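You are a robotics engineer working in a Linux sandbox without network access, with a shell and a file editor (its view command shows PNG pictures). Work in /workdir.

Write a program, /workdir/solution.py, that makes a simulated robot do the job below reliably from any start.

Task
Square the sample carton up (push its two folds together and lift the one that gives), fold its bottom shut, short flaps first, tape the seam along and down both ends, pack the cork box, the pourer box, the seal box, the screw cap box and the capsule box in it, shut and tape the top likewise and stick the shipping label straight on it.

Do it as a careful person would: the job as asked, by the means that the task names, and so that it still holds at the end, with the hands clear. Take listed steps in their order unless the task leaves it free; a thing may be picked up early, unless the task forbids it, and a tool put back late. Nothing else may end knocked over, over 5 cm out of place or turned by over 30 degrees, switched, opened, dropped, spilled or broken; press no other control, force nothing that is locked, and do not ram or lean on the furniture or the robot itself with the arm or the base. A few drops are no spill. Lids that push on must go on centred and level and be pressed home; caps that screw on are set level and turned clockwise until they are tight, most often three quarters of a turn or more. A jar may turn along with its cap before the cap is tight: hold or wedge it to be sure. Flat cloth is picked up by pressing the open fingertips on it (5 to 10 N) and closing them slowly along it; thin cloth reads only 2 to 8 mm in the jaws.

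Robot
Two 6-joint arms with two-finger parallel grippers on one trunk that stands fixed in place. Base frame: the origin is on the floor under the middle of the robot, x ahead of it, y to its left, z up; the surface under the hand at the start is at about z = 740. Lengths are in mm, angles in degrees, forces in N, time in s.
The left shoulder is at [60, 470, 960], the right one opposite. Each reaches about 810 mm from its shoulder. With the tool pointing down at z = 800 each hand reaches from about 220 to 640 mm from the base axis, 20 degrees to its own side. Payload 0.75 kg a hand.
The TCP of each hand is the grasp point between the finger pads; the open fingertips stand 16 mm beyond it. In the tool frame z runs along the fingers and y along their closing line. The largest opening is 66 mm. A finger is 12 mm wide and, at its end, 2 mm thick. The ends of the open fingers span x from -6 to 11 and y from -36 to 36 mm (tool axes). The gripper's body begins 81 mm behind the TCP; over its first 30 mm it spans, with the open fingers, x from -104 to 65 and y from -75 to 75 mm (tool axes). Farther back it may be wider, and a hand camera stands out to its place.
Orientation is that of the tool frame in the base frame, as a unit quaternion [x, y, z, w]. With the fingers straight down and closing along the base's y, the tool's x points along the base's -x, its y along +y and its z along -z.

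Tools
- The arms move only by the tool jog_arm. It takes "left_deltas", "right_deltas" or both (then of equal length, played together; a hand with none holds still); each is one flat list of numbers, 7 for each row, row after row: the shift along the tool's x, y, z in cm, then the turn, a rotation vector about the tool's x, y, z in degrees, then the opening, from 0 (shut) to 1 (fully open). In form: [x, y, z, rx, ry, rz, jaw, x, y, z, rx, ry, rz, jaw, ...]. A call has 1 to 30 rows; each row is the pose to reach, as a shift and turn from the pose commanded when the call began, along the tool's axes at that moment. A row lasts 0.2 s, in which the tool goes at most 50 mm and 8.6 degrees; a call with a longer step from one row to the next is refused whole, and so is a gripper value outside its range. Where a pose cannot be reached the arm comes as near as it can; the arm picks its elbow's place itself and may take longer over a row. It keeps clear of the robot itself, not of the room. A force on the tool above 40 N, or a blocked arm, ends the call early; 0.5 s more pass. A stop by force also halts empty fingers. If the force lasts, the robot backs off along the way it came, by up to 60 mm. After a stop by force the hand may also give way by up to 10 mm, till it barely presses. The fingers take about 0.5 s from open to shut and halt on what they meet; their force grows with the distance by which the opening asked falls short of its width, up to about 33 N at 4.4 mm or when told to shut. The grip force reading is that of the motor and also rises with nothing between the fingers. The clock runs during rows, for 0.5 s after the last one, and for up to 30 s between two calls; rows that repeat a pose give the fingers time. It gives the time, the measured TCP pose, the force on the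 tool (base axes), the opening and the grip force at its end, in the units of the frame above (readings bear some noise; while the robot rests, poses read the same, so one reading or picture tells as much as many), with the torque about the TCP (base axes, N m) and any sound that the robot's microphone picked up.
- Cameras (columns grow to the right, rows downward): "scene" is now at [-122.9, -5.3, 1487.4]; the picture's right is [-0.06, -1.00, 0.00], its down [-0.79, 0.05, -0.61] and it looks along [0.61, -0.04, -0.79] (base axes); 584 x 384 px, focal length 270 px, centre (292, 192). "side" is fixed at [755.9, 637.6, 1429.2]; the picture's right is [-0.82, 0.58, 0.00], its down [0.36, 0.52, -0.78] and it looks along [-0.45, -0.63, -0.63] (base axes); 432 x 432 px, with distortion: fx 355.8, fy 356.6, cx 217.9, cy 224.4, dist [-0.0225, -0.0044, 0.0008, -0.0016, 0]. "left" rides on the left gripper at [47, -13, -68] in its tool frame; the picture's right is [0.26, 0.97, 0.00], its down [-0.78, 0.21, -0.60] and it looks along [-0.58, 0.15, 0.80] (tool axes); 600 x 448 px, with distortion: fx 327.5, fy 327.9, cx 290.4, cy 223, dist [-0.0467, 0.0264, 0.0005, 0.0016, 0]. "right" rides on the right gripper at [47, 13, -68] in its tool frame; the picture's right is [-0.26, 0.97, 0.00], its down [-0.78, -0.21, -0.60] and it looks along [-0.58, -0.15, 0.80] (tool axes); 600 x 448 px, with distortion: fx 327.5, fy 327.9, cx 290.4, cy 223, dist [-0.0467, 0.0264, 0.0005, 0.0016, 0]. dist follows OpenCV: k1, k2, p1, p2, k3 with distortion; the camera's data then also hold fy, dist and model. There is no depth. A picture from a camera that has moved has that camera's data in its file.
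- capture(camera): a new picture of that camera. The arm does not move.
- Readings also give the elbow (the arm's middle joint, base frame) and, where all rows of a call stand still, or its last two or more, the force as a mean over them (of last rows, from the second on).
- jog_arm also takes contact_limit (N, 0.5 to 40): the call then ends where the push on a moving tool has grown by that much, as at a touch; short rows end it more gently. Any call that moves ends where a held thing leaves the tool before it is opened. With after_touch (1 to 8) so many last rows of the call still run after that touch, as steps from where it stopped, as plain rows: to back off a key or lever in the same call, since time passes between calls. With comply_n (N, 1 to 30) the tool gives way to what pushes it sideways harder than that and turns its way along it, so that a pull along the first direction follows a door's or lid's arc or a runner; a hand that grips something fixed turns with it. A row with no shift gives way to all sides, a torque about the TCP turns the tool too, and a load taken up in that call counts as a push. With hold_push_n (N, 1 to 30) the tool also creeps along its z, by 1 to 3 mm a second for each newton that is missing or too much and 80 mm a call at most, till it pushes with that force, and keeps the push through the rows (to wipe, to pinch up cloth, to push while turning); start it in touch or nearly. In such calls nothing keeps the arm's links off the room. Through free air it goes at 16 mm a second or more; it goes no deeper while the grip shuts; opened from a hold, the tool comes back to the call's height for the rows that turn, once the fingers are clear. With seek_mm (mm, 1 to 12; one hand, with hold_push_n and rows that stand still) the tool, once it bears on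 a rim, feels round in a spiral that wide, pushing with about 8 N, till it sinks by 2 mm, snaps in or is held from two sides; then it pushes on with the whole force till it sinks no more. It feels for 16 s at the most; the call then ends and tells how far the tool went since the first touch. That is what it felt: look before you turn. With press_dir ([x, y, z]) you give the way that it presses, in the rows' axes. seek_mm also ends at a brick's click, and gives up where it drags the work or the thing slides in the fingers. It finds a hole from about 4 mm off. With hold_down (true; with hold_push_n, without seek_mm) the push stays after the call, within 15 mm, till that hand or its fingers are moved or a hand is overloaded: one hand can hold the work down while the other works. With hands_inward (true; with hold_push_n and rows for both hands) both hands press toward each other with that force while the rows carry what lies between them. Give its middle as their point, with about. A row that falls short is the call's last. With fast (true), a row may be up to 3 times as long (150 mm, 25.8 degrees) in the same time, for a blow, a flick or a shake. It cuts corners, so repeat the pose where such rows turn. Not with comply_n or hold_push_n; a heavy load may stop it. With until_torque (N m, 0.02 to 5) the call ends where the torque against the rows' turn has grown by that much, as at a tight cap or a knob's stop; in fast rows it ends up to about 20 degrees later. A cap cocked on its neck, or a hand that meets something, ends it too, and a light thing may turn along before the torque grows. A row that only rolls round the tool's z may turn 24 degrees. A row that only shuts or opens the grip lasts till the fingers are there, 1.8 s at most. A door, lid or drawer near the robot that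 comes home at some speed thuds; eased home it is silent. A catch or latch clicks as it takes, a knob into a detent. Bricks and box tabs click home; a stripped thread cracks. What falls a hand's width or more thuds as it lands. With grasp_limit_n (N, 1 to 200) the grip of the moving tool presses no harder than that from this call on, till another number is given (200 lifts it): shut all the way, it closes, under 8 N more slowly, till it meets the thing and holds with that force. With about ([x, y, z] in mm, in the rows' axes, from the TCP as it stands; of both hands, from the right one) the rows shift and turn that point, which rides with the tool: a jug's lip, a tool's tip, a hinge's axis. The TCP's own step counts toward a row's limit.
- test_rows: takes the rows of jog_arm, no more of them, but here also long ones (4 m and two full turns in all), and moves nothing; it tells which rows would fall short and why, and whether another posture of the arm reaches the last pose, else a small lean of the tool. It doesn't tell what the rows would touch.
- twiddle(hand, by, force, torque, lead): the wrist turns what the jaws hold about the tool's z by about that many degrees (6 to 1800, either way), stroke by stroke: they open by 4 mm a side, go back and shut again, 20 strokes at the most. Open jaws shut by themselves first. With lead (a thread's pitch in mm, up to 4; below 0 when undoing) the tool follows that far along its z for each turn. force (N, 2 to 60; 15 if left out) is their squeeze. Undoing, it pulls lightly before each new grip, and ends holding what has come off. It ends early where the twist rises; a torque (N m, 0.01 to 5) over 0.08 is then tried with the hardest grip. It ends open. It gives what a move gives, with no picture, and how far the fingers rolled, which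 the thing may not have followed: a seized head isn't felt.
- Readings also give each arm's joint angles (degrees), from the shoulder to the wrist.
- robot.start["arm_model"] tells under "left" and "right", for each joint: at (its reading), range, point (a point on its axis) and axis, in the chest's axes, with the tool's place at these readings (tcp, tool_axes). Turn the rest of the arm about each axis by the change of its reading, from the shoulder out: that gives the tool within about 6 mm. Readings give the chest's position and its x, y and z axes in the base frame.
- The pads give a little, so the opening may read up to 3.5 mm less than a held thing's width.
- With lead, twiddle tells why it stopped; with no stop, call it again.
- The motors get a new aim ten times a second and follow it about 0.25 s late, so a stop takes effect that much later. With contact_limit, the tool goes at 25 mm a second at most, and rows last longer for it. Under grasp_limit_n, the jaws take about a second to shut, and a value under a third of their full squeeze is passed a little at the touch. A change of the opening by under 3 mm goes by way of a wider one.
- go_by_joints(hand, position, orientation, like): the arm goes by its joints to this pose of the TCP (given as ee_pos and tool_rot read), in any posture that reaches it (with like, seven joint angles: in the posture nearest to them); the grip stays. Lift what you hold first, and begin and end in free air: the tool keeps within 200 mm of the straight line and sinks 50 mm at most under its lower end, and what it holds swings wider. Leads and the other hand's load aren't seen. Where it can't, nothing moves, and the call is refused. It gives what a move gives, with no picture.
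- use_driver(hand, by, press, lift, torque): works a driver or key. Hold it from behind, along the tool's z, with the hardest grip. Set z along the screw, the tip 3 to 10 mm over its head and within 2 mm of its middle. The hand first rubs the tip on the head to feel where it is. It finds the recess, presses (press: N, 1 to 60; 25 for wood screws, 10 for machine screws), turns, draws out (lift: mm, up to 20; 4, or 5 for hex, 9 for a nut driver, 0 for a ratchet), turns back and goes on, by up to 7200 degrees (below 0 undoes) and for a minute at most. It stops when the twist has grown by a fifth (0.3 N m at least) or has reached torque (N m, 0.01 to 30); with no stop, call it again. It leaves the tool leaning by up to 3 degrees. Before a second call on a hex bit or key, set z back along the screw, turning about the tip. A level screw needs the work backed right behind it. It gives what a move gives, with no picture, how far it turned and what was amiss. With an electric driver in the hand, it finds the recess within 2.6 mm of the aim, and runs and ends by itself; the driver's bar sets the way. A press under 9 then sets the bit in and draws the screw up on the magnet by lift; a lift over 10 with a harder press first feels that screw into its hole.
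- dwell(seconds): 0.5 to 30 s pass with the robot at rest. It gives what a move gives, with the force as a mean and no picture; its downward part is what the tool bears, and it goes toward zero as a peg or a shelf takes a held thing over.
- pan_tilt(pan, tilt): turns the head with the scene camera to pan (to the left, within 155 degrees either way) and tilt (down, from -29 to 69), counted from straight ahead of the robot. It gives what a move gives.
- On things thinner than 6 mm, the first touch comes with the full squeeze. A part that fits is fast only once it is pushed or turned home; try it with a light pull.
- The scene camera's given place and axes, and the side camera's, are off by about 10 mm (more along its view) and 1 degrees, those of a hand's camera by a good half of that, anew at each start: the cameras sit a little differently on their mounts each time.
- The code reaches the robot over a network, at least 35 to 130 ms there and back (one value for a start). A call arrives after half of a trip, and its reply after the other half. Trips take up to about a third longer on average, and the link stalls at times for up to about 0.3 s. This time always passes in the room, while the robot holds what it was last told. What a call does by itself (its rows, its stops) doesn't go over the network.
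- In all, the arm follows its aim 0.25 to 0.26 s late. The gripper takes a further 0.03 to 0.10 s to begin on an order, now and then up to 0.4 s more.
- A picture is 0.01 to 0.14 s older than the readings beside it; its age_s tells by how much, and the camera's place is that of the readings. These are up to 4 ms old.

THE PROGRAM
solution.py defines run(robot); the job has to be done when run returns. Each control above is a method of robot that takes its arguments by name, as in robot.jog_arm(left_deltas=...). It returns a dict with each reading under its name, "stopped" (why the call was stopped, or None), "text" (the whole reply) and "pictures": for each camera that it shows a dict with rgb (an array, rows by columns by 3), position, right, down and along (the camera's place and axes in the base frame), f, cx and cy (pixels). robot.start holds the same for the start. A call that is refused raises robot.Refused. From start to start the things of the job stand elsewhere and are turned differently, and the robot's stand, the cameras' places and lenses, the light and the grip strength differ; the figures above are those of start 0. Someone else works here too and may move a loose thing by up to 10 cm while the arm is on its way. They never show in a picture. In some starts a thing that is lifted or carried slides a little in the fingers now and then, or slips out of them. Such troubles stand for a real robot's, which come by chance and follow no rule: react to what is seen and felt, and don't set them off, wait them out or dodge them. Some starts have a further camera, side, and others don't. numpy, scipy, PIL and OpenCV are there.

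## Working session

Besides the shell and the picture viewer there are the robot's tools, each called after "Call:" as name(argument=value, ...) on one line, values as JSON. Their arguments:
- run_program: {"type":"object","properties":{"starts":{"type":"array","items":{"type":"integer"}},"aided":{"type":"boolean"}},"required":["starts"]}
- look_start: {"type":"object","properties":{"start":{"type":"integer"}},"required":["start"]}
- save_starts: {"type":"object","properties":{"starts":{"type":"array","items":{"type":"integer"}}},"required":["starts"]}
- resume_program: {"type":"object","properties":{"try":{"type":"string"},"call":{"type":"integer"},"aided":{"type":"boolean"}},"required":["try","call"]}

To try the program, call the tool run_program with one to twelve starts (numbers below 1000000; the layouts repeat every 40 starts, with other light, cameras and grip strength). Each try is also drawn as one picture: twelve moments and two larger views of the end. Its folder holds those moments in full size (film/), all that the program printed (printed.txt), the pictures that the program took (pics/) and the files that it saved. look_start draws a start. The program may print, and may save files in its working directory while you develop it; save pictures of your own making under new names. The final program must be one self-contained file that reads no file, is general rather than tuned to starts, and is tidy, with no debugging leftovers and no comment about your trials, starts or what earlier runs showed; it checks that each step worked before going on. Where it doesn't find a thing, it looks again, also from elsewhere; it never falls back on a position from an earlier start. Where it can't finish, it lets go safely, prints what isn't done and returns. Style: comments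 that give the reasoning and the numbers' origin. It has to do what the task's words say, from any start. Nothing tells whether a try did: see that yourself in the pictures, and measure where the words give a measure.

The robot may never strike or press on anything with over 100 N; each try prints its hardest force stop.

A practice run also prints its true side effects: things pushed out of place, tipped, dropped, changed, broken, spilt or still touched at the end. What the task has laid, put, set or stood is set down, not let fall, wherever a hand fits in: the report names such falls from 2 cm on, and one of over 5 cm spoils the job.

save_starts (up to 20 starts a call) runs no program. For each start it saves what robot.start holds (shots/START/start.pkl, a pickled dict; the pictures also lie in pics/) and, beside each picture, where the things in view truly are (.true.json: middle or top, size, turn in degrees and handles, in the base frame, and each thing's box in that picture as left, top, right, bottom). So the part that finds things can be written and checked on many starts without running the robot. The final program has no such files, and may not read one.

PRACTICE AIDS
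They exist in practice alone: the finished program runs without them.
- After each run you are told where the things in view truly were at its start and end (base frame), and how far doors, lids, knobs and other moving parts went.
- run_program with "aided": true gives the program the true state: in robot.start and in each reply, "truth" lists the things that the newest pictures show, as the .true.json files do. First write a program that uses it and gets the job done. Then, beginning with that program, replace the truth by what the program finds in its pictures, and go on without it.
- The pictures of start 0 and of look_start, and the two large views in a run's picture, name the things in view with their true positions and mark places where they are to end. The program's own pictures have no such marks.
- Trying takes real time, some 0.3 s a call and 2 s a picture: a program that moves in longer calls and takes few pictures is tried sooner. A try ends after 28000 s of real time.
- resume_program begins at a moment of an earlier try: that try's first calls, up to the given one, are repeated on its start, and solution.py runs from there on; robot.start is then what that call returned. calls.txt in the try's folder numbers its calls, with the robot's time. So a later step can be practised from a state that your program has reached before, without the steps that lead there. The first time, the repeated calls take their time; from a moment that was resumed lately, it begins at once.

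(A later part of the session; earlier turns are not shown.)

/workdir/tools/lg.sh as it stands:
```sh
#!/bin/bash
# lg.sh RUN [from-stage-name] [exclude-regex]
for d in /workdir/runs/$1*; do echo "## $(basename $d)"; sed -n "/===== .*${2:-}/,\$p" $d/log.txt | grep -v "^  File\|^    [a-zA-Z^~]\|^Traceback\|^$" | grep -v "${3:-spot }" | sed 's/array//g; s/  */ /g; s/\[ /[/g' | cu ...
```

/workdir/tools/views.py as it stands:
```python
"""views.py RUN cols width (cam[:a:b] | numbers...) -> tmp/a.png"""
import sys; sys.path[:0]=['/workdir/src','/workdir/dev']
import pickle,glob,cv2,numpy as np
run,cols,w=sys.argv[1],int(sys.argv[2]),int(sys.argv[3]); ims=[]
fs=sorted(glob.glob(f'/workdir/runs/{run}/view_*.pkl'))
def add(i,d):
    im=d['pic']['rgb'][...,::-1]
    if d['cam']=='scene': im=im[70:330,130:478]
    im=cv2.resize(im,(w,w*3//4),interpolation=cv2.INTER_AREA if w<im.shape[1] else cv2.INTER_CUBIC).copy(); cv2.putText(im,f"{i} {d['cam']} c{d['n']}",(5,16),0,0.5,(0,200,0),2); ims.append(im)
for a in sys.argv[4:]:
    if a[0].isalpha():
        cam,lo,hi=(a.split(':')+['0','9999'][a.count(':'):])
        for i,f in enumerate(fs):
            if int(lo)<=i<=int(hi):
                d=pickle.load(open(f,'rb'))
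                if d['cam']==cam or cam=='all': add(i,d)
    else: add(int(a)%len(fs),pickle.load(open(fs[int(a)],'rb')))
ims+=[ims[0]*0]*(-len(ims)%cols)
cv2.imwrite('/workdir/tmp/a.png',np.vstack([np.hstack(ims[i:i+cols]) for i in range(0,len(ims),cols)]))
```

Call:
run_program(starts=[0,2,5,7,13,24], aided=true)

```text
start 0: the program ran to its end; ended at 728 s after 466 calls; force stops 0; side effects: none; picture: runs/085_start0/film.png
truly, at the start (base frame, mm): sample carton middle [426.0, -107.0, 742.0], turned -108.0 degrees; cork box middle [229.0, 158.0, 759.0], turned 21.0 degrees; sample carton inside top [383.0, -93.0, 828.0], turned -108.0 degrees; pourer box middle [383.0, 354.0, 760.0], turned -151.0 degrees; seal box middle [417.0, 112.0, 757.0], turned 176.0 degrees; screw cap box middle [248.0, 298.0, 758.0], turned -143.0 degrees; capsule box middle [383.0, 199.0, 760.0], turned -72.0 degrees; shipping label middle [536.0, 148.0, 815.0], turned -63.0 degrees; red tape gun middle [417.0, -508.0, 769.0], turned 29.0 degrees; sample carton back top flap middle [463.0, -297.0, 752.0], turned to 0.0 degrees (shut 90.0, open 0.0); label feeder middle [559.0, 160.0, 777.0], turned -63.0 degrees; leaflet middle [709.0, -293.0, 873.0], turned -88.0 degrees; sample carton back wall middle [374.0, -269.0, 752.0], turned to 178.0 degrees (shut 90.0, open 0.0); sample carton left bottom flap middle [351.0, -46.0, 749.0], turned to 0.0 degrees (shut 90.0, open 0.0); sample carton left wall middle [437.0, -73.0, 749.0], turned to 2.0 degrees (shut 90.0, open 0.0); sample carton front bottom flap middle [337.0, -78.0, 742.0], turned to 0.0 degrees (shut 90.0, open 0.0)
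truly, at the end (base frame, mm): sample carton middle [295.0, -253.0, 876.0], turned -48.0 degrees; cork box middle [229.0, 158.0, 759.0], turned 21.0 degrees; sample carton inside top [359.0, -195.0, 921.0], turned -48.0 degrees; pourer box middle [383.0, 354.0, 760.0], turned -151.0 degrees; seal box middle [487.0, 319.0, 757.0], turned 90.0 degrees; screw cap box middle [248.0, 298.0, 758.0], turned -143.0 degrees; capsule box middle [509.0, 400.0, 760.0], turned -180.0 degrees; shipping label middle [536.0, 148.0, 815.0], turned -63.0 degrees; sample carton left wall middle [278.0, -105.0, 876.0], turned to 89.5 degrees (shut 90.0, open 0.0); sample carton left bottom flap middle [307.0, -137.0, 923.0], turned to 90.0 degrees (shut 90.0, open 0.0); sample carton right bottom flap middle [412.0, -253.0, 923.0], turned to 90.0 degrees (shut 90.0, open 0.0); sample carton right wall middle [441.0, -286.0, 876.0], turned to 89.5 degrees (shut 90.0, open 0.0); sample carton back bottom flap middle [392.0, -166.0, 927.0], turned to 90.3 degrees (shut 90.0, open 0.0); sample carton front bottom flap middle [327.0, -224.0, 927.0], turned to 90.2 degrees (shut 90.0, open 0.0); sample carton left top flap middle [278.0, -105.0, 787.0], turned to 0.0 degrees (shut 90.0, open 0.0); red tape gun middle [417.0, -513.0, 769.0], turned 28.0 degrees
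truly, parts that move: sample carton back top flap turns from 90 (shut) to 0 (open) degrees: 0 at the start, -1.4 to 1.4 on the way, 0.9 at the end; sample carton back wall turns from 90 (shut) to 0 (open) degrees: 178 at the start, 52.7 to 178 on the way, 90.5 at the end; sample carton left bottom flap turns from 90 (shut) to 0 (open) degrees: 0 at the start, 0 to 95.4 on the way, 90 at the end; sample carton left wall turns from 90 (shut) to 0 (open) degrees: 2 at the start, 2 to 127.3 on the way, 89.5 at the end; sample carton front bottom flap turns from 90 (shut) to 0 (open) degrees: 0 at the start, 0 to 90.3 on the way, 90.2 at the end; sample carton back bottom flap turns from 90 (shut) to 0 (open) degrees: 0 at the start, -0.3 to 90.3 on the way, 90.3 at the end; sample carton front top flap turns from 90 (shut) to 0 (open) degrees: 0 at the start, 0 to 3.1 on the way, 2.1 at the end; sample carton left top flap turns from 90 (shut) to 0 (open) degrees: 0 at the start, 0 to 0 on the way, 0 at the end
FAILED seal Stuck('the tape does not take on the right end')

start 2: the program ran to its end; ended at 336 s after 193 calls; force stops 1, the hardest at 40 N; side effects: carton gun is still touched; picture: runs/085_start2/film.png
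truly, at the start (base frame, mm): cork box middle [376.0, 81.0, 759.0], turned -18.0 degrees; sample carton inside top [450.0, -115.0, 828.0], turned -90.0 degrees; pourer box middle [470.0, 100.0, 760.0], turned -93.0 degrees; seal box middle [549.0, 61.0, 757.0], turned -179.0 degrees; screw cap box middle [409.0, 294.0, 758.0], turned -121.0 degrees; capsule box middle [617.0, 254.0, 760.0], turned 72.0 degrees; shipping label middle [655.0, 110.0, 815.0], turned -90.0 degrees; sample carton left bottom flap middle [405.0, -80.0, 749.0], turned to 0.0 degrees (shut 90.0, open 0.0); sample carton front bottom flap middle [401.0, -115.0, 742.0], turned to 0.0 degrees (shut 90.0, open 0.0); sample carton back bottom flap middle [401.0, -285.0, 752.0], turned to 0.0 degrees (shut 90.0, open 0.0); sample carton left wall middle [495.0, -80.0, 749.0], turned to 2.0 degrees (shut 90.0, open 0.0); sample carton back wall middle [495.0, -285.0, 752.0], turned to 178.0 degrees (shut 90.0, open 0.0); label feeder middle [681.0, 110.0, 777.0], turned -90.0 degrees; sample carton left top flap middle [585.0, -80.0, 749.0], turned to 0.0 degrees (shut 90.0, open 0.0)
truly, at the end (base frame, mm): sample carton middle [474.0, -156.0, 742.0], turned -77.0 degrees; cork box middle [477.0, 379.0, 759.0], turned -60.0 degrees; sample carton inside top [431.0, -166.0, 828.0], turned -77.0 degrees; pourer box middle [576.0, 379.0, 760.0], turned 90.0 degrees; seal box middle [549.0, 61.0, 757.0], turned -179.0 degrees; screw cap box middle [409.0, 294.0, 758.0], turned -121.0 degrees; capsule box middle [617.0, 254.0, 760.0], turned 72.0 degrees; shipping label middle [655.0, 110.0, 815.0], turned -90.0 degrees; sample carton right wall middle [520.0, -356.0, 745.0], turned to 2.0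 degrees (shut 90.0, open 0.0); red tape gun middle [527.0, -531.0, 772.0], turned 5.0 degrees; sample carton left wall middle [466.0, -122.0, 749.0], turned to 2.0 degrees (shut 90.0, open 0.0); sample carton left bottom flap middle [379.0, -142.0, 749.0], turned to 0.0 degrees (shut 90.0, open 0.0); sample carton back wall middle [512.0, -322.0, 752.0], turned to 178.0 degrees (shut 90.0, open 0.0); sample carton right bottom flap middle [432.0, -376.0, 745.0], turned to 0.0 degrees (shut 90.0, open 0.0); sample carton front bottom flap middle [383.0, -177.0, 742.0], turned to 0.1 degrees (shut 90.0, open 0.0); sample carton back bottom flap middle [421.0, -343.0, 752.0], turned to 0.0 degrees (shut 90.0, open 0.0)
truly, parts that move: sample carton left bottom flap turns from 90 (shut) to 0 (open) degrees: 0 at the start, 0 to 0 on the way, 0 at the end; sample carton front bottom flap turns from 90 (shut) to 0 (open) degrees: 0 at the start, 0 to 0.1 on the way, 0.1 at the end; sample carton back bottom flap turns from 90 (shut) to 0 (open) degrees: 0 at the start, 0 to 0 on the way, 0 at the end; sample carton left wall turns from 90 (shut) to 0 (open) degrees: 2 at the start, 2 to 2 on the way, 2 at the end; sample carton back wall turns from 90 (shut) to 0 (open) degrees: 178 at the start, 178 to 178 on the way, 178 at the end; sample carton left top flap turns from 90 (shut) to 0 (open) degrees: 0 at the start, 0 to 0 on the way, 0 at the end; sample carton front top flap turns from 90 (shut) to 0 (open) degrees: 0 at the start, 0 to 0 on the way, 0 at the end; sample carton back top flap turns from 90 (shut) to 0 (open) degrees: 0 at the start, 0 to 0 on the way, 0 at the end
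FAILED open_up Stuck('the folds does not give')

start 5: the program ran to its end; ended at 403 s after 251 calls; force stops 0; side effects: none; picture: runs/085_start5/film.png
truly, at the start (base frame, mm): sample carton middle [426.0, -79.0, 742.0], turned -113.0 degrees; cork box middle [396.0, 318.0, 759.0], turned 100.0 degrees; sample carton inside top [385.0, -61.0, 828.0], turned -113.0 degrees; pourer box middle [448.0, 119.0, 760.0], turned 86.0 degrees; seal box middle [500.0, 358.0, 757.0], turned 16.0 degrees; screw cap box middle [289.0, 216.0, 758.0], turned 94.0 degrees; capsule box middle [309.0, 105.0, 760.0], turned -153.0 degrees; shipping label middle [542.0, 199.0, 815.0], turned -74.0 degrees; sample carton left bottom flap middle [357.0, -11.0, 749.0], turned to 0.0 degrees (shut 90.0, open 0.0); sample carton front bottom flap middle [340.0, -42.0, 742.0], turned to 0.0 degrees (shut 90.0, open 0.0); sample carton left wall middle [440.0, -46.0, 749.0], turned to 2.0 degrees (shut 90.0, open 0.0); sample carton back bottom flap middle [273.0, -198.0, 752.0], turned to 0.0 degrees (shut 90.0, open 0.0); sample carton back wall middle [359.0, -235.0, 752.0], turned to 178.0 degrees (shut 90.0, open 0.0); sample carton left top flap middle [523.0, -82.0, 749.0], turned to 0.0 degrees (shut 90.0, open 0.0); sample carton front top flap middle [512.0, -116.0, 742.0], turned to 0.0 degrees (shut 90.0, open 0.0); sample carton back top flap middle [445.0, -272.0, 752.0], turned to 0.0 degrees (shut 90.0, open 0.0)
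truly, at the end (base frame, mm): sample carton middle [255.0, -100.0, 876.0], turned -116.0 degrees; cork box middle [396.0, 318.0, 759.0], turned 100.0 degrees; sample carton inside top [333.0, -138.0, 921.0], turned -116.0 degrees; pourer box middle [401.0, 424.0, 760.0], turned 150.0 degrees; seal box middle [500.0, 358.0, 757.0], turned 16.0 degrees; screw cap box middle [289.0, 216.0, 758.0], turned 94.0 degrees; capsule box middle [299.0, 405.0, 760.0], turned -90.0 degrees; shipping label middle [542.0, 199.0, 815.0], turned -74.0 degrees; sample carton back bottom flap middle [398.0, -169.0, 968.0], turned to 19.8 degrees (shut 90.0, open 0.0); sample carton left bottom flap middle [367.0, -67.0, 925.0], turned to 87.1 degrees (shut 90.0, open 0.0); sample carton front bottom flap middle [284.0, -114.0, 956.0], turned to 48.8 degrees (shut 90.0, open 0.0); sample carton right bottom flap middle [299.0, -208.0, 925.0], turned to 87.2 degrees (shut 90.0, open 0.0); sample carton left wall middle [386.0, -28.0, 876.0], turned to 90.0 degrees (shut 90.0, open 0.0); sample carton back wall middle [411.0, -175.0, 876.0], turned to 90.0 degrees (shut 90.0, open 0.0); sample carton right wall middle [280.0, -247.0, 876.0], turned to 90.0 degrees (shut 90.0, open 0.0); sample carton left top flap middle [386.0, -28.0, 787.0], turned to 0.0 degrees (shut 90.0, open 0.0)
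truly, parts that move: sample carton left bottom flap turns from 90 (shut) to 0 (open) degrees: 0 at the start, 0 to 117.4 on the way, 87.1 at the end; sample carton front bottom flap turns from 90 (shut) to 0 (open) degrees: 0 at the start, 0 to 90.3 on the way, 48.8 at the end; sample carton left wall turns from 90 (shut) to 0 (open) degrees: 2 at the start, 2 to 130.4 on the way, 90 at the end; sample carton back bottom flap turns from 90 (shut) to 0 (open) degrees: 0 at the start, 0 to 44 on the way, 19.8 at the end; sample carton back wall turns from 90 (shut) to 0 (open) degrees: 178 at the start, 49.6 to 178 on the way, 90 at the end; sample carton left top flap turns from 90 (shut) to 0 (open) degrees: 0 at the start, 0 to 0 on the way, 0 at the end; sample carton front top flap turns from 90 (shut) to 0 (open) degrees: 0 at the start, 0 to 0.1 on the way, 0.1 at the end; sample carton back top flap turns from 90 (shut) to 0 (open) degrees: 0 at the start, -5.5 to 0.9 on the way, -0.9 at the end
FAILED shift Stuck('there is no way to carry the carton')

start 7: the program ran to its end; ended at 900 s after 540 calls; force stops 1, the hardest at 40 N; side effects: sample carton back top is still touched; sample carton right top is still touched; sample carton front top is still touched; picture: runs/085_start7/film.png
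truly, at the start (base frame, mm): sample carton middle [383.0, -165.0, 742.0], turned -80.0 degrees; cork box middle [324.0, 66.0, 759.0], turned -50.0 degrees; sample carton inside top [339.0, -173.0, 828.0], turned -80.0 degrees; pourer box middle [422.0, 51.0, 760.0], turned 82.0 degrees; seal box middle [515.0, 146.0, 757.0], turned 107.0 degrees; screw cap box middle [355.0, 187.0, 758.0], turned -43.0 degrees; capsule box middle [357.0, 274.0, 760.0], turned 179.0 degrees; shipping label middle [639.0, 82.0, 815.0], turned -91.0 degrees; sample carton left bottom flap middle [288.0, -146.0, 749.0], turned to 0.0 degrees (shut 90.0, open 0.0); sample carton front bottom flap middle [290.0, -181.0, 742.0], turned to 0.0 degrees (shut 90.0, open 0.0); sample carton left wall middle [377.0, -131.0, 749.0], turned to 2.0 degrees (shut 90.0, open 0.0); sample carton left top flap middle [465.0, -116.0, 749.0], turned to 0.0 degrees (shut 90.0, open 0.0); sample carton front top flap middle [475.0, -150.0, 742.0], turned to 0.0 degrees (shut 90.0, open 0.0); sample carton back bottom flap middle [318.0, -348.0, 752.0], turned to 0.0 degrees (shut 90.0, open 0.0); sample carton back wall middle [411.0, -333.0, 752.0], turned to 178.0 degrees (shut 90.0, open 0.0); sample carton right bottom flap middle [328.0, -382.0, 745.0], turned to -0.0 degrees (shut 90.0, open 0.0)
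truly, at the end (base frame, mm): sample carton middle [442.0, -188.0, 813.0], turned -57.0 degrees; cork box middle [405.0, -274.0, 779.0], turned -54.0 degrees; sample carton inside top [375.0, -233.0, 759.0], turned -57.0 degrees; pourer box middle [408.0, -288.0, 818.0], turned -54.0 degrees; seal box middle [378.0, -161.0, 779.0], turned -52.0 degrees; screw cap box middle [320.0, -206.0, 772.0], turned -55.0 degrees; capsule box middle [321.0, -205.0, 810.0], turned 126.0 degrees; shipping label middle [639.0, 82.0, 815.0], turned -91.0 degrees; sample carton left top flap middle [323.0, -171.0, 850.0], turned to 87.6 degrees (shut 90.0, open 0.0); sample carton right top flap middle [408.0, -304.0, 853.0], turned to 87.0 degrees (shut 90.0, open 0.0); sample carton left wall middle [304.0, -133.0, 801.0], turned to 89.6 degrees (shut 90.0, open 0.0); sample carton right wall middle [436.0, -338.0, 805.0], turned to 89.6 degrees (shut 90.0, open 0.0); sample carton front top flap middle [406.0, -209.0, 887.0], turned to 50.4 degrees (shut 90.0, open 0.0); sample carton back top flap middle [305.0, -276.0, 884.0], turned to 27.2 degrees (shut 90.0, open 0.0); sample carton back wall middle [298.0, -283.0, 793.0], turned to 90.4 degrees (shut 90.0, open 0.0); sample carton left bottom flap middle [333.0, -167.0, 755.0], turned to 89.7 degrees (shut 90.0, open 0.0)
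truly, parts that move: sample carton left bottom flap turns from 90 (shut) to 0 (open) degrees: 0 at the start, 0 to 115.2 on the way, 89.7 at the end; sample carton front bottom flap turns from 90 (shut) to 0 (open) degrees: 0 at the start, 0 to 90.3 on the way, 90 at the end; sample carton left wall turns from 90 (shut) to 0 (open) degrees: 2 at the start, 2 to 128.4 on the way, 89.6 at the end; sample carton left top flap turns from 90 (shut) to 0 (open) degrees: 0 at the start, 0 to 99.7 on the way, 87.6 at the end; sample carton front top flap turns from 90 (shut) to 0 (open) degrees: 0 at the start, -0.5 to 52.9 on the way, 50.4 at the end; sample carton back bottom flap turns from 90 (shut) to 0 (open) degrees: 0 at the start, 0 to 90.3 on the way, 90 at the end; sample carton back wall turns from 90 (shut) to 0 (open) degrees: 178 at the start, 51.6 to 178 on the way, 90.4 at the end; sample carton right bottom flap turns from 90 (shut) to 0 (open) degrees: -0 at the start, -0 to 97.5 on the way, 89.7 at the end
FAILED close_top Stuck('a long flap does not give')

start 13: the program ran to its end; ended at 769 s after 511 calls; force stops 0; side effects: none; picture: runs/085_start13/film.png
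truly, at the start (base frame, mm): sample carton middle [412.0, -148.0, 742.0], turned -73.0 degrees; cork box middle [325.0, 63.0, 759.0], turned -103.0 degrees; sample carton inside top [370.0, -162.0, 828.0], turned -73.0 degrees; pourer box middle [417.0, 59.0, 760.0], turned -102.0 degrees; seal box middle [521.0, 65.0, 757.0], turned -131.0 degrees; screw cap box middle [389.0, 222.0, 758.0], turned -8.0 degrees; capsule box middle [571.0, 220.0, 760.0], turned 18.0 degrees; shipping label middle [618.0, 39.0, 815.0], turned -82.0 degrees; sample carton left bottom flap middle [316.0, -142.0, 749.0], turned to 0.0 degrees (shut 90.0, open 0.0); sample carton front bottom flap middle [323.0, -177.0, 742.0], turned to 0.0 degrees (shut 90.0, open 0.0); sample carton left wall middle [402.0, -115.0, 749.0], turned to 2.0 degrees (shut 90.0, open 0.0); sample carton left top flap middle [488.0, -88.0, 749.0], turned to 0.0 degrees (shut 90.0, open 0.0); sample carton front top flap middle [502.0, -120.0, 742.0], turned to 0.0 degrees (shut 90.0, open 0.0); sample carton back bottom flap middle [374.0, -339.0, 752.0], turned to 0.0 degrees (shut 90.0, open 0.0); sample carton back wall middle [463.0, -310.0, 752.0], turned to 178.0 degrees (shut 90.0, open 0.0); label feeder middle [644.0, 43.0, 777.0], turned -82.0 degrees
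truly, at the end (base frame, mm): sample carton middle [434.0, -41.0, 792.0], turned -75.0 degrees; cork box middle [367.0, -114.0, 766.0], turned 107.0 degrees; sample carton inside top [350.0, -64.0, 748.0], turned -75.0 degrees; pourer box middle [368.0, -119.0, 805.0], turned 107.0 degrees; seal box middle [521.0, 65.0, 757.0], turned -131.0 degrees; screw cap box middle [389.0, 222.0, 758.0], turned -8.0 degrees; capsule box middle [571.0, 220.0, 760.0], turned 18.0 degrees; shipping label middle [618.0, 39.0, 815.0], turned -82.0 degrees; sample carton right top flap middle [382.0, -182.0, 882.0], turned to 0.0 degrees (shut 90.0, open 0.0); sample carton front top flap middle [433.0, -41.0, 886.0], turned to 0.6 degrees (shut 90.0, open 0.0); sample carton back top flap middle [267.0, -88.0, 886.0], turned to -0.1 degrees (shut 90.0, open 0.0); sample carton right wall middle [382.0, -183.0, 792.0], turned to 89.1 degrees (shut 90.0, open 0.0); sample carton left top flap middle [319.0, 53.0, 882.0], turned to 0.0 degrees (shut 90.0, open 0.0); sample carton back wall middle [267.0, -88.0, 792.0], turned to 90.9 degrees (shut 90.0, open 0.0); sample carton right bottom flap middle [370.0, -141.0, 745.0], turned to 89.8 degrees (shut 90.0, open 0.0); sample carton front bottom flap middle [392.0, -52.0, 742.0], turned to 90.1 degrees (shut 90.0, open 0.0)
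truly, parts that move: sample carton left bottom flap turns from 90 (shut) to 0 (open) degrees: 0 at the start, 0 to 102.8 on the way, 89.8 at the end; sample carton front bottom flap turns from 90 (shut) to 0 (open) degrees: 0 at the start, -0.2 to 90.3 on the way, 90.1 at the end; sample carton left wall turns from 90 (shut) to 0 (open) degrees: 2 at the start, 2 to 126.7 on the way, 89.1 at the end; sample carton left top flap turns from 90 (shut) to 0 (open) degrees: 0 at the start, 0 to 0 on the way, 0 at the end; sample carton front top flap turns from 90 (shut) to 0 (open) degrees: 0 at the start, -0.3 to 3.1 on the way, 0.6 at the end; sample carton back bottom flap turns from 90 (shut) to 0 (open) degrees: 0 at the start, -0.1 to 90.3 on the way, 90.1 at the end; sample carton back wall turns from 90 (shut) to 0 (open) degrees: 178 at the start, 53.3 to 178 on the way, 90.9 at the end; sample carton right bottom flap turns from 90 (shut) to 0 (open) degrees: -0 at the start, -0 to 97.1 on the way, 89.8 at the end
FAILED fill Stuck('the seal box cannot be moved')

start 24: the program ran to its end; ended at 565 s after 353 calls; force stops 1, the hardest at 40 N; side effects: none; picture: runs/085_start24/film.png
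truly, at the start (base frame, mm): sample carton middle [475.0, -91.0, 742.0], turned -77.0 degrees; cork box middle [330.0, 75.0, 759.0], turned -70.0 degrees; sample carton inside top [432.0, -102.0, 828.0], turned -77.0 degrees; pourer box middle [613.0, 307.0, 760.0], turned -14.0 degrees; seal box middle [438.0, 126.0, 757.0], turned 88.0 degrees; screw cap box middle [350.0, 228.0, 758.0], turned -29.0 degrees; capsule box middle [410.0, 347.0, 760.0], turned -90.0 degrees; shipping label middle [552.0, 169.0, 815.0], turned -123.0 degrees; sample carton left bottom flap middle [380.0, -78.0, 749.0], turned to 0.0 degrees (shut 90.0, open 0.0); sample carton front bottom flap middle [384.0, -113.0, 742.0], turned to 0.0 degrees (shut 90.0, open 0.0); sample carton left wall middle [467.0, -57.0, 749.0], turned to 2.0 degrees (shut 90.0, open 0.0); sample carton back bottom flap middle [424.0, -278.0, 752.0], turned to 0.0 degrees (shut 90.0, open 0.0); label feeder middle [574.0, 154.0, 777.0], turned -123.0 degrees; sample carton left top flap middle [555.0, -36.0, 749.0], turned to 0.0 degrees (shut 90.0, open 0.0); sample carton front top flap middle [566.0, -70.0, 742.0], turned to 0.0 degrees (shut 90.0, open 0.0); sample carton back wall middle [515.0, -257.0, 752.0], turned to 178.0 degrees (shut 90.0, open 0.0)
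truly, at the end (base frame, mm): sample carton middle [451.0, -59.0, 792.0], turned -77.0 degrees; cork box middle [334.0, 396.0, 759.0], turned -120.0 degrees; sample carton inside top [367.0, -79.0, 748.0], turned -77.0 degrees; pourer box middle [613.0, 307.0, 760.0], turned -14.0 degrees; seal box middle [438.0, 126.0, 757.0], turned 88.0 degrees; screw cap box middle [350.0, 228.0, 758.0], turned -29.0 degrees; capsule box middle [410.0, 347.0, 760.0], turned -90.0 degrees; shipping label middle [552.0, 169.0, 815.0], turned -123.0 degrees; sample carton left wall middle [339.0, 38.0, 792.0], turned to 89.3 degrees (shut 90.0, open 0.0); sample carton left top flap middle [339.0, 38.0, 882.0], turned to 0.0 degrees (shut 90.0, open 0.0); sample carton left bottom flap middle [349.0, -4.0, 745.0], turned to 89.8 degrees (shut 90.0, open 0.0); sample carton back bottom flap middle [324.0, -91.0, 742.0], turned to 90.1 degrees (shut 90.0, open 0.0); sample carton back wall middle [282.0, -101.0, 792.0], turned to 90.7 degrees (shut 90.0, open 0.0); sample carton front bottom flap middle [409.0, -69.0, 742.0], turned to 90.1 degrees (shut 90.0, open 0.0); sample carton back top flap middle [282.0, -101.0, 886.0], turned to -0.5 degrees (shut 90.0, open 0.0); sample carton front top flap middle [450.0, -60.0, 886.0], turned to 0.8 degrees (shut 90.0, open 0.0)
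truly, parts that move: sample carton left bottom flap turns from 90 (shut) to 0 (open) degrees: 0 at the start, 0 to 92.3 on the way, 89.8 at the end; sample carton front bottom flap turns from 90 (shut) to 0 (open) degrees: 0 at the start, 0 to 90.3 on the way, 90.1 at the end; sample carton left wall turns from 90 (shut) to 0 (open) degrees: 2 at the start, 2 to 129.3 on the way, 89.3 at the end; sample carton back bottom flap turns from 90 (shut) to 0 (open) degrees: 0 at the start, 0 to 90.3 on the way, 90.1 at the end; sample carton left top flap turns from 90 (shut) to 0 (open) degrees: 0 at the start, 0 to 0 on the way, 0 at the end; sample carton front top flap turns from 90 (shut) to 0 (open) degrees: 0 at the start, -0.9 to 2.3 on the way, 0.8 at the end; sample carton back wall turns from 90 (shut) to 0 (open) degrees: 178 at the start, 50.7 to 178 on the way, 90.7 at the end; sample carton back top flap turns from 90 (shut) to 0 (open) degrees: 0 at the start, -2 to 1.6 on the way, -0.5 at the end
FAILED fill TypeError("unsupported operand type(s) for +: 'NoneType' and 'int'")
```

```bash
cd /workdir; grep -h "=====" runs/085_start7/log.txt | tr '\n' ';'; echo; W=200 tools/lg.sh 085_start0 seal "spot \|watch\| true \|heard: rip'" | grep -v "gun in hand\|steady" | tail -42
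```

```text
2 ===== 0 survey t 0.0 cpu 0;54 ===== 1 lay_out t 122.2 cpu 7;54 ===== 2 make_room t 122.2 cpu 7;100 ===== 3 open_up t 185.0 cpu 9;141 ===== 4 stand_up t 241.2 cpu 10;162 ===== 5 close_bottom t 272.4 cpu 11;218 ===== 6 shift t 361.1 cpu 14;237 ===== 7 nothing t 383.6 cpu 16;237 ===== 8 seal t 383.6 cpu 16;382 ===== 9 turn_over t 624.8 cpu 23;420 ===== 10 fill t 684.4 cpu 25;502 ===== 11 shift t 845.0 cpu 30;521 ===== 12 close_top t 869.6 cpu 32;
316 v135 carton [359.2 -192.9 -47.5 0. 90. 90. 89.9 90.2] 85.7
316 v135 tape seam [65, 66, 65, 66, 68, 68, 69, 71, 68, 72, 71, 70, 69, 73, 72, 73, 73, 74, 71, 73, 74, 77, 79] None
316 v135 tape left end [98, 98, 97, 97, 96, 97, 93, 26, 7] None
316 v135 tape right end [14, 9, 7, 7, 8, 9, 8, 4, 0] None
322 v137 carton [359. -193. -47.7 0.3 90. 90. 89.5 89.7] 83.7
323 force {'left': [-3.2, 3.6, 29.8]}
325 force {'left': [-3.2, 3.7, 28.0]}
327 v140 carton [359.8 -193.5 -48. -1. 90. 90. 89.7 91.4] 85.1
328 force {'left': [-1.8, 3.6, 28.1]}
329 force {'left': [-3.1, 3.1, 28.2]}
330 force {'left': [-2.2, 3.4, 28.3]}
331 force {'left': [-1.8, 1.8, 28.9]}
334 force {'left': [-2.6, 2.8, 27.8]}
335 force {'left': [-2.4, 3.4, 28.4]}
336 force {'left': [-2.3, 3.6, 28.0]}
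337 force {'left': [-2.4, 2.8, 28.6]}
338 force {'left': [-1.4, 3.5, 29.0]}
342 force {'left': [-2.1, 3.0, 28.9]}
344 force {'left': [-3.3, 3.6, 29.0]}
346 force {'left': [-3.2, 3.8, 28.1]}
354 force {'left': [-1.6, 3.4, 28.5]}
357 force {'left': [-1.7, 3.0, 28.4]}
357 REPLY None ['heard: rip, rip']
365 REPLY None ['heard: rip, rip']
373 REPLY None ['heard: snap']
386 v165 carton [358.8 -193.7 -47.6 0.7 90. 90. 88.3 91.7] 83.1
392 v168 carton [359.9 -194.5 -47.7 0.1 90. 90. 89.9 90.1] 92.6
392 v168 tape seam [65, 63, 67, 67, 66, 69, 70, 70, 69, 71, 72, 74, 73, 71, 72, 72, 71, 71, 74, 73, 73, 74, 79] None
392 v168 tape left end [97, 98, 96, 96, 96, 95, 91, 20, 7] None
392 v168 tape right end [12, 7, 4, 2, 1, 2, 0, 1, 1] None
396 v170 carton [359.5 -194.2 -47.5 0.3 90. 90. 89.4 89.9] 79.4
401 v173 carton [360.4 -196.2 -47.7 0.2 90.1 89.9 91.7 91.1] 92.2
431 REPLY None ['heard: rip, rip']
439 REPLY None ['heard: rip, rip']
447 REPLY None ['heard: snap']
460 v198 carton [360.5 -195.2 -47.6 0.1 90. 90. 89.1 92. ] 79.3
466 v201 carton [361.4 -196.1 -47.5 0.1 90. 90. 89.2 89.9] 87.6
466 v201 tape seam [66, 66, 66, 67, 68, 69, 69, 70, 70, 71, 73, 73, 73, 75, 73, 75, 75, 74, 74, 75, 74, 75, 81] None
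466 v201 tape left end [98, 97, 98, 97, 97, 94, 93, 21, 5] None
466 v201 tape right end [21, 18, 16, 15, 14, 13, 14, 6, 0] None
 ~~~~~~~~~~~~~~~^^
arms.Stuck: the tape does not take on the right end
```

```bash
cd /workdir && W=200 tools/lg.sh 085_start2 make_room "XXX" | tail -62
```

```text
260 v110 gun in hand [36.6 -202.9 7. 1.2] 62.7
263 watch near 152 -55 lag [2. -1. 1.] bias [0. 0. 0.] lF[1,-3,-11][-1,2,-1] rF[0,-1,1][0,2,-1] c[355, -203, 876] yaw -47.2 tilt 0.2 th 89.6 [90, 90, 90, 90] roller [156, -1, -52] op 21.8
264 REPLY None ['heard: rip']
265 watch wall 136 -40 lag [6. 3. -10.] bias [1. -1. 0.] lF[3,-4,-11][-6,1,-2] rF[-4,7,-1][-6,3,10] c[351, -204, 878] yaw -47.1 tilt 1.0 th 89.5 [90, 90, 90, 90] roller [137, -6, -30] op 23.2
266 REPLY None ['heard: rip']
267 watch wall 136 -12 lag [7. 0. -4.] bias [1. 2. -8.] lF[3,-4,-11][-7,1,-2] rF[-4,7,-1][-6,4,13] c[350, -204, 878] yaw -47.1 tilt 1.1 th 89.4 [90, 90, 90, 90] roller [136, -3, -7] op 23.2
268 REPLY None ['heard: rip']
269 v114 gun in hand [37.4 -202.8 5.2 3. ] 67.0
270 watch over 108 24 lag [16. -2. 11.] bias [1. 2. -11.] lF[3,-3,-11][-6,1,-2] rF[0,-1,1][-10,14,1] c[351, -204, 878] yaw -47.0 tilt 0.9 th 89.3 [90, 90, 90, 90] roller [90, 2, 18] op 22.0
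271 REPLY None ['heard: rip']
272 v116 gun in hand [37.3 -202.7 5.5 3.1] 63.6
273 watch top 80 14 lag [-2. 4. 6.] bias [14. -0. -3.] lF[1,-2,-10][-1,1,-1] rF[0,1,-8][-11,6,-2] c[355, -203, 876] yaw -47.0 tilt 0.1 th 89.3 [90, 90, 90, 90] roller [69, -5, 14] op 21.8
274 REPLY None ['heard: rip']
275 v118 gun in hand [37.2 -202.7 5.5 2.5] 71.1
276 watch top 40 14 lag [-0. 1. 6.] bias [12. 3. -3.] lF[1,-2,-10][-1,1,-1] rF[0,1,-7][-11,6,-3] c[355, -204, 876] yaw -47.1 tilt 0.2 th 89.4 [90, 0, 90, 90] roller [28, -1, 14] op 21.8
277 REPLY None ['heard: rip']
278 v120 gun in hand [36.6 -202.7 6.5 2.9] 71.2
279 watch top -15 14 lag [2. 0. 6.] bias [12. 4. -3.] lF[1,-2,-10][-1,1,-1] rF[1,1,-7][-13,6,-2] c[355, -204, 876] yaw -47.1 tilt 0.2 th 89.4 [90, 0, 90, 90] roller [-29, -1, 14] op 21.8
280 v121 steady the carton (-70, -60, 35, 0) 23.5
283 REPLY None ['heard: rip']
284 watch top -65 14 lag [-3. -7. 4.] bias [14. 4. -3.] lF[1,-3,-11][0,1,2] rF[-2,0,-7][-6,10,0] c[353, -205, 876] yaw -46.8 tilt 0.1 th 89.4 [90, 0, 90, 90] roller [-75, 8, 13] op 21.8
285 REPLY None ['heard: rip, rip']
286 watch top -112 14 lag [-6. -3. 2.] bias [11. -1. -3.] lF[1,-3,-11][-1,2,1] rF[-2,0,-8][-1,7,1] c[353, -205, 876] yaw -46.8 tilt 0.1 th 89.4 [90, 0, 90, 90] roller [-115, 4, 13] op 21.8
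288 watch round -146 -10 lag [-4. 1. 7.] bias [7. -4. -3.] lF[1,-3,-11][-1,2,2] rF[-1,-1,-1][0,4,-4] c[353, -205, 876] yaw -46.8 tilt 0.1 th 89.4 [90, 0, 90, 90] roller [-146, 3, -22] op 21.8
289 REPLY None ['heard: rip']
290 watch wall -136 -35 lag [-13. 11. -2.] bias [4. -3. 2.] lF[1,-3,-11][-1,2,2] rF[5,-3,-1][0,-12,0] c[353, -205, 876] yaw -46.8 tilt 0.1 th 89.4 [90, 0, 90, 90] roller [-132, -8, -45] op 22.6
292 watch wall -136 -62 lag [-13. 3. 0.] bias [4. 5. 1.] lF[1,-3,-11][-1,2,2] rF[5,-3,-1][0,-12,-1] c[353, -205, 876] yaw -46.8 tilt 0.1 th 89.4 [90, 0, 90, 90] roller [-133, 0, -74] op 22.6
293 REPLY None ['heard: snap']
294 watch cut -230 -30 lag [-3. -7. -3.] bias [4. 8. 1.] lF[1,-3,-11][-1,2,1] rF[1,0,-1][-1,0,2] c[353, -205, 876] yaw -46.8 tilt 0.1 th 89.4 [90, 0, 90, 90] roller [-243, 12, -31] op 22.9
302 v129 spot gun [649. -509. 13.] 80.4
306 v132 carton [351.9 -199.2 -44.4 -1. 90. 90. 90.8 92.6] 80.1
306 true c[354, -204, 876] yaw -47.1 tilt 0.1 th 89.4 [90, 0, 90, 90]
312 v135 carton [351. -200.8 -45.8 -0.2 90. 90. 90.4 90.1] 81.8
312 true c[354, -205, 876] yaw -47.1 tilt 0.1 th 89.4 [90, 90, 90, 90]
312 v135 tape seam [63, 63, 64, 65, 65, 68, 68, 71, 72, 69, 71, 73, 76, 77, 73, 72, 74, 75, 74, 76, 77, 77, 80] None
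312 v135 tape left end [106, 105, 104, 100, 101, 98, 108, 34, 8] None
312 v135 tape right end [38, 38, 40, 40, 44, 46, 49, 16, 0] None
312 ===== 9 turn_over t 501.8 cpu 25
312 v135 carry the carton (0, (50, 50, 50)) 13.0
312 v135 carry the carton (0, (35, 35, 35)) 21.7
320 v138 carton [349.8 -201.9 -47.3 1.9 90. 90. 90.1 89.9] 64.9
320 true c[354, -205, 876] yaw -47.1 tilt 0.1 th 89.4 [90, 90, 90, 90]
322 watch carrying lF[6,-10,-3][1,3,3] rF[-5,5,-2][0,1,4] c[353, -203, 876] yaw -47.0 tilt 0.2 th 89.4 [90, 90, 90, 90]
324 watch carrying lF[1,-10,-2][0,2,1] rF[-2,6,-2][6,2,6] c[368, -133, 883] yaw -90.7 tilt 3.5 th 89.4 [90, 90, 90, 90]
326 watch carrying lF[2,-11,-3][0,2,3] rF[-2,5,-2][6,2,6] c[369, -132, 878] yaw -90.6 tilt 0.6 th 89.4 [90, 90, 90, 90]
328 watch carrying lF[4,-6,-3][-5,4,-2] rF[-2,-2,-1][4,2,4] c[368, -131, 876] yaw -91.0 tilt 0.1 th 89.4 [90, 90, 90, 90]
331 v145 carton [363. -127.9 -90.3 1.3 90. 90. 90.9 89.7] 72.6
331 true c[368, -132, 876] yaw -91.0 tilt 0.1 th 89.4 [90, 0, 90, 90]
331 v145 carry the carton (180, (25, 0, -38)) 16.9
331 v145 carry the carton (180, (25, 0, -38)) 31.8
340 v148 carton [362.6 -131.2 -90.9 -0.1 90. 90. 90. 90. ] 72.2
340 true c[368, -132, 876] yaw -91.0 tilt 0.1 th 89.4 [90, 0, 90, 90]
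342 watch carrying lF[0,-10,-2][3,2,3] rF[0,8,-4][5,0,7] c[371, -133, 878] yaw -91.2 tilt 0.7 th 89.4 [90, 0, 90, 90]
345 watch carrying lF[-1,-4,1][6,-2,6] rF[-3,9,-4][9,-2,9] c[371, -83, 826] yaw -76.4 tilt 1.9 th 89.3 [0, 0, 0, 0]
347 watch carrying lF[0,-6,-1][6,-2,7] rF[-3,9,-5][8,-1,9] c[371, -83, 800] yaw -76.5 tilt 2.1 th 89.3 [0, 0, 0, 0]
349 watch carrying lF[1,-2,-2][-1,1,1] rF[-1,0,-3][5,2,6] c[367, -80, 792] yaw -76.7 tilt 0.2 th 89.3 [0, 0, 0, 0]
352 v155 carton [361.6 -77.4 -74.7 -2.7 1.3 0.1 0.7 1.2] 61.6
352 true c[367, -80, 792] yaw -76.7 tilt 0.2 th 89.3 [0, 0, 0, 0]
352 ===== 10 fill t 558.4 cpu 28
 ~~~~~~~~~~~~~~~^^
 ~~~~~^~~~~
TypeError: unsupported operand type(s) for +: 'NoneType' and 'int'
```

```bash
cd /workdir && sed -i 's|/workdir/runs/$1\*;|/workdir/runs/$1;|' tools/lg.sh && W=230 tools/lg.sh 085_start0 seal "spot \|force " | head -34; python tools/views.py 085_start0 3 520 133 134 135 166 167 168
```

```text
## 085_start0
241 ===== 8 seal t 383.4 cpu 21
245 v104 carton [358.2 -192.4 -47.8 0.4 87. 87.1 48. 49.4] 81.9
245 true c[358, -192, 876] yaw -48.3 tilt 0.1 th 89.9 [87, 87, 50, 50]
247 watch pressed lF[1,0,-10][-4,-1,0] rF[-2,1,-2][4,-3,4] c[355, -195, 876] yaw -48.2 tilt 0.1 th 89.8 [90, 90, 90, 90]
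250 v107 carton [356.3 -195.7 -48.5 -0.6 90. 90. 90.9 91.8] 80.3
250 true c[355, -195, 876] yaw -48.2 tilt 0.1 th 89.7 [90, 90, 90, 90]
264 v110 gun in hand [33.8 -203.6 0.9 0.3] 57.8
267 watch near 152 -55 lag [5. -3. -1.] bias [0. 0. 0.] lF[1,0,-10][-4,-2,0] rF[0,-2,1][-1,6,1] c[356, -195, 876] yaw -48.0 tilt 0.0 th 89.7 [90, 0, 90, 90] roller [144, 1, -50] op 21.7
268 REPLY None ['heard: rip']
269 watch wall 136 -40 lag [1. 3. -7.] bias [4. -2. -1.] lF[1,-1,-10][-5,-1,0] rF[-4,6,0][-4,3,8] c[355, -195, 877] yaw -48.2 tilt 0.2 th 89.7 [90, 0, 90, 90] roller [132, -5, -34] op 22.9
270 REPLY None ['heard: rip']
271 watch wall 136 -12 lag [1. -0. -2.] bias [4. 0. -6.] lF[1,-1,-10][-5,-1,0] rF[-4,6,0][-4,3,9] c[355, -195, 877] yaw -48.2 tilt 0.2 th 89.7 [90, 0, 90, 90] roller [132, -3, -11] op 22.9
272 REPLY None ['heard: rip']
273 v114 gun in hand [34.9 -203.5 -1.5 2.9] 69.0
274 watch over 108 24 lag [14. -1. 7.] bias [4. 0. -8.] lF[1,-1,-10][-4,-1,0] rF[0,-1,1][-10,15,1] c[356, -195, 876] yaw -48.1 tilt 0.2 th 89.7 [90, 0, 90, 90] roller [85, 0, 19] op 21.8
275 REPLY None ['heard: rip']
276 v116 gun in hand [35.1 -203.4 -1.3 4.3] 73.4
277 watch top 80 14 lag [-1. 2. 3.] bias [15. -0. -2.] lF[1,-1,-10][-4,-1,0] rF[0,1,-8][-10,10,0] c[356, -195, 876] yaw -48.1 tilt 0.2 th 89.7 [90, 0, 90, 90] roller [61, -2, 14] op 21.7
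278 REPLY None ['heard: rip']
279 v118 gun in hand [35.1 -203.4 -1.8 2.3] 66.3
280 watch top 40 14 lag [-1. 1. 3.] bias [14. 1. -2.] lF[1,-1,-10][-4,-1,0] rF[0,1,-8][-10,9,0] c[356, -195, 876] yaw -48.1 tilt 0.3 th 89.7 [90, 0, 90, 90] roller [21, 0, 14] op 21.7
281 REPLY None ['heard: rip']
282 v120 gun in hand [35.1 -203.4 -2. 2.7] 65.6
283 watch top -15 14 lag [1. -0. 3.] bias [14. 1. -2.] lF[1,-1,-10][-4,-1,0] rF[0,0,-7][-11,10,0] c[356, -195, 876] yaw -48.1 tilt 0.3 th 89.7 [90, 0, 90, 90] roller [-35, 0, 14] op 21.7
284 v121 steady the carton (-70, -60, 35, 0) 19.8
287 REPLY None ['heard: rip']
288 watch top -65 14 lag [-3. -5. 1.] bias [15. 1. -2.] lF[1,-3,-11][0,1,3] rF[-2,0,-7][-5,11,2] c[359, -192, 876] yaw -47.8 tilt 0.2 th 89.7 [90, 0, 90, 90] roller [-83, 6, 14] op 21.7
289 REPLY None ['heard: rip, rip']
290 watch top -112 14 lag [-9. -4. 0.] bias [12. -3. -2.] lF[1,-3,-11][0,1,3] rF[-3,0,-8][3,6,2] c[359, -192, 876] yaw -47.8 tilt 0.2 th 89.7 [90, 0, 90, 90] roller [-112, 4, 12] op 21.9
292 watch round -146 -10 lag [-1. 4. 7.] bias [5. -6. -2.] lF[1,-3,-11][0,1,3] rF[0,-1,-1][-1,4,-4] c[359, -192, 876] yaw -47.8 tilt 0.2 th 89.7 [90, 0, 90, 90] roller [-152, -5, -22] op 21.7
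293 REPLY None ['heard: rip']
294 watch wall -136 -35 lag [-10. 9. -2.] bias [4. -2. 3.] lF[1,-3,-11][0,1,3] rF[6,-4,-2][-1,-9,-1] c[359, -192, 876] yaw -47.8 tilt 0.2 th 89.7 [90, 0, 90, 90] roller [-138, -5, -45] op 22.6
296 watch wall -136 -62 lag [-10. 3. 0.] bias [4. 5. 1.] lF[1,-3,-11][0,1,3] rF[6,-4,-2][-1,-10,-1] c[359, -192, 876] yaw -47.8 tilt 0.2 th 89.7 [90, 0, 90, 90] roller [-138, 2, -75] op 22.6
```

View /workdir/tmp/a.png

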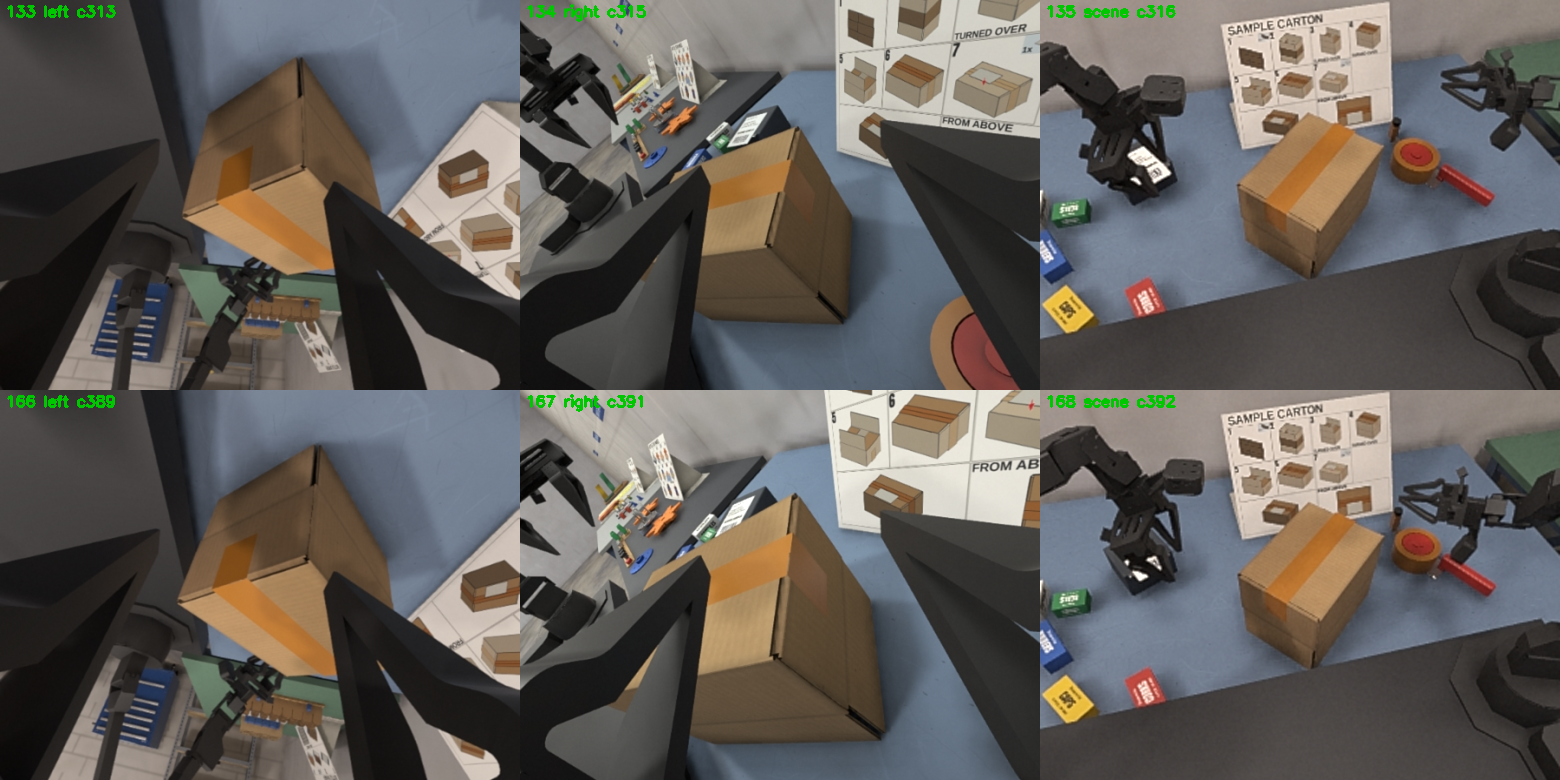

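```bash
cd /workdir && export OMP_NUM_THREADS=1 OPENBLAS_NUM_THREADS=1 && cat dev/off.py | head -40; sed -n 44,62p src/sight.py; grep -h "tape right end" runs/085_start*/log.txt runs/083*/log.txt | cut -c1-90
```

```text
"""offline replay of logged views"""
import sys; sys.path[:0]=['/workdir/src','/workdir/tools','/workdir/dev']
from look import *
import look, pickle, glob, time
np.set_printoptions(precision=2,suppress=True,linewidth=200)
PAL=np.array([(255,0,255),(0,0,0),(110,110,110),(120,150,200),(255,255,255),(190,150,100),(255,128,0),(255,0,0),(255,255,0),(0,200,0),(0,0,255)],np.uint8)
def logs(run): return [pickle.load(open(f,'rb')) for f in sorted(glob.glob(f'/workdir/runs/{run}/view_*.pkl'))]
class Fake:
    def __init__(s,L): s.L=L; s.start={**L[0]['last'],'pictures':{}}
def looker(L,cls=None):
    cls=cls or Looker
    A=cls.__new__(cls); Mover.__init__(A,Fake(L)); A.casts={}; A.where={}; A.carton=None; A.askew=np.eye(4); A.mount=dict(L[0]['mount']); SHOULDER.update(RATED_SHOULDER); return A
def replay(A,l,own=False):
    if own: A.offset=dict(l['offset']); SHOULDER.update(l['sh']); A.mount=dict(l['mount']); A.askew=l['askew']; A.casts=dict(l["casts"]); A.where=dict(l.get("where",{})); A.things=dict(l.get("things",{})); A.carton=l.get("carton")
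    A.last=l['last']; A.call=lambda *a,**k:{'pictures':{l['cam']:l['pic']}}
    for h in HANDS: A.goal[h]=A.joints(h)
    return A.view(l['cam'])
def truths(L): return {t['name']:t for l in L for t in (l['truth'] or [])}
def draw(v,shapes,s=1,kinds=True,reach=None):
    im=v.rgb.astype(np.uint8)
    im=cv2.resize(np.hstack([im,PAL[v.kind]]) if kinds else im,None,fx=s,fy=s,interpolation=cv2.INTER_NEAREST)
    dot=lambda p,c:cv2.circle(im,tuple(np.round(np.clip((p+0.5)*s-0.5,-1e4,1e4)).astype(int).tolist()),1,c,-1)
    for parts in shapes:
        W,n,o=v.outline(parts)
        for p in v.project(W@np.vstack([p.corners for p in parts])): dot(p,(0,255,0))
        if reach:
            for p in v.edges(parts,reach)[2]: dot(p,(255,0,0))
    return np.ascontiguousarray(im[...,::-1])
def sheet(ims,cols,out='/workdir/tmp/a.png'):
    h=max(i.shape[0] for i in ims); w=max(i.shape[1] for i in ims); M=np.zeros((-(-len(ims)//cols)*h,cols*w,3),np.uint8)
    for k,i in enumerate(ims): M[k//cols*h:k//cols*h+i.shape[0],k%cols*w:k%cols*w+i.shape[1]]=i
    cv2.imwrite(out,M)
        cast, level = casts.get(camera, ((-0.11, 0.12), 4.9))
        tint, self.light = tint - cast, log.max(2) - level - 0.12
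        self.warmth = tint[..., 0] - tint[..., 1]
        nearest = np.argmin([(tint[..., 0] - a) ** 2 + (tint[..., 1] - b) ** 2 for _, a, b in TINTS], 0)
        self.kind = np.array([KINDS.index(name) for name, *_ in TINTS], np.uint8)[nearest]
        self.kind[self.shows("white") & (self.light < -0.05)] = KINDS.index("grey")
        self.kind[(self.light < -1.35) | self.shows("grey", "table") & (self.light < -0.7)] = KINDS.index("dark")
        self.kind = self.behind(blockers, self.shows("dark", "grey")).kind

    def shows(self, *kinds):
        return np.isin(self.kind, [KINDS.index(kind) for kind in kinds])

    def behind(self, clusters, where=True):
        """The same view with all that these clusters of points cover marked as hidden."""
        view, mask = copy.copy(self), np.zeros_like(self.kind)
        for P in clusters:
            P = P[(P - self.T[:3, 3]) @ self.T[:3, 2] > 8]
            if len(P) > 2:
                cv2.fillConvexPoly(mask, cv2.convexHull(np.clip(self.project(P), -9e3, 9e3).astype(np.int32)), 1)
316 v135 tape right end [14, 9, 7, 7, 8, 9, 8, 4, 0] None
392 v168 tape right end [12, 7, 4, 2, 1, 2, 0, 1, 1] None
466 v201 tape right end [21, 18, 16, 15, 14, 13, 14, 6, 0] None
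319 v132 tape right end [16, 12, 13, 11, 12, 11, 11, 6, 0] None
393 v165 tape right end [23, 22, 22, 21, 23, 24, 27, 17, 0] None
312 v135 tape right end [38, 38, 40, 40, 44, 46, 49, 16, 0] None
310 v135 tape right end [12, 10, 7, 7, 7, 8, 8, 6, -1] None
382 v168 tape right end [32, 27, 28, 28, 27, 26, 26, 10, -1] None
312 v32 tape right end [34, 33, 29, 31, 33, 31, 32, 5, 0] None
534 v112 tape right end [28, 26, 27, 27, 27, 26, 27, 39, 42] None
```

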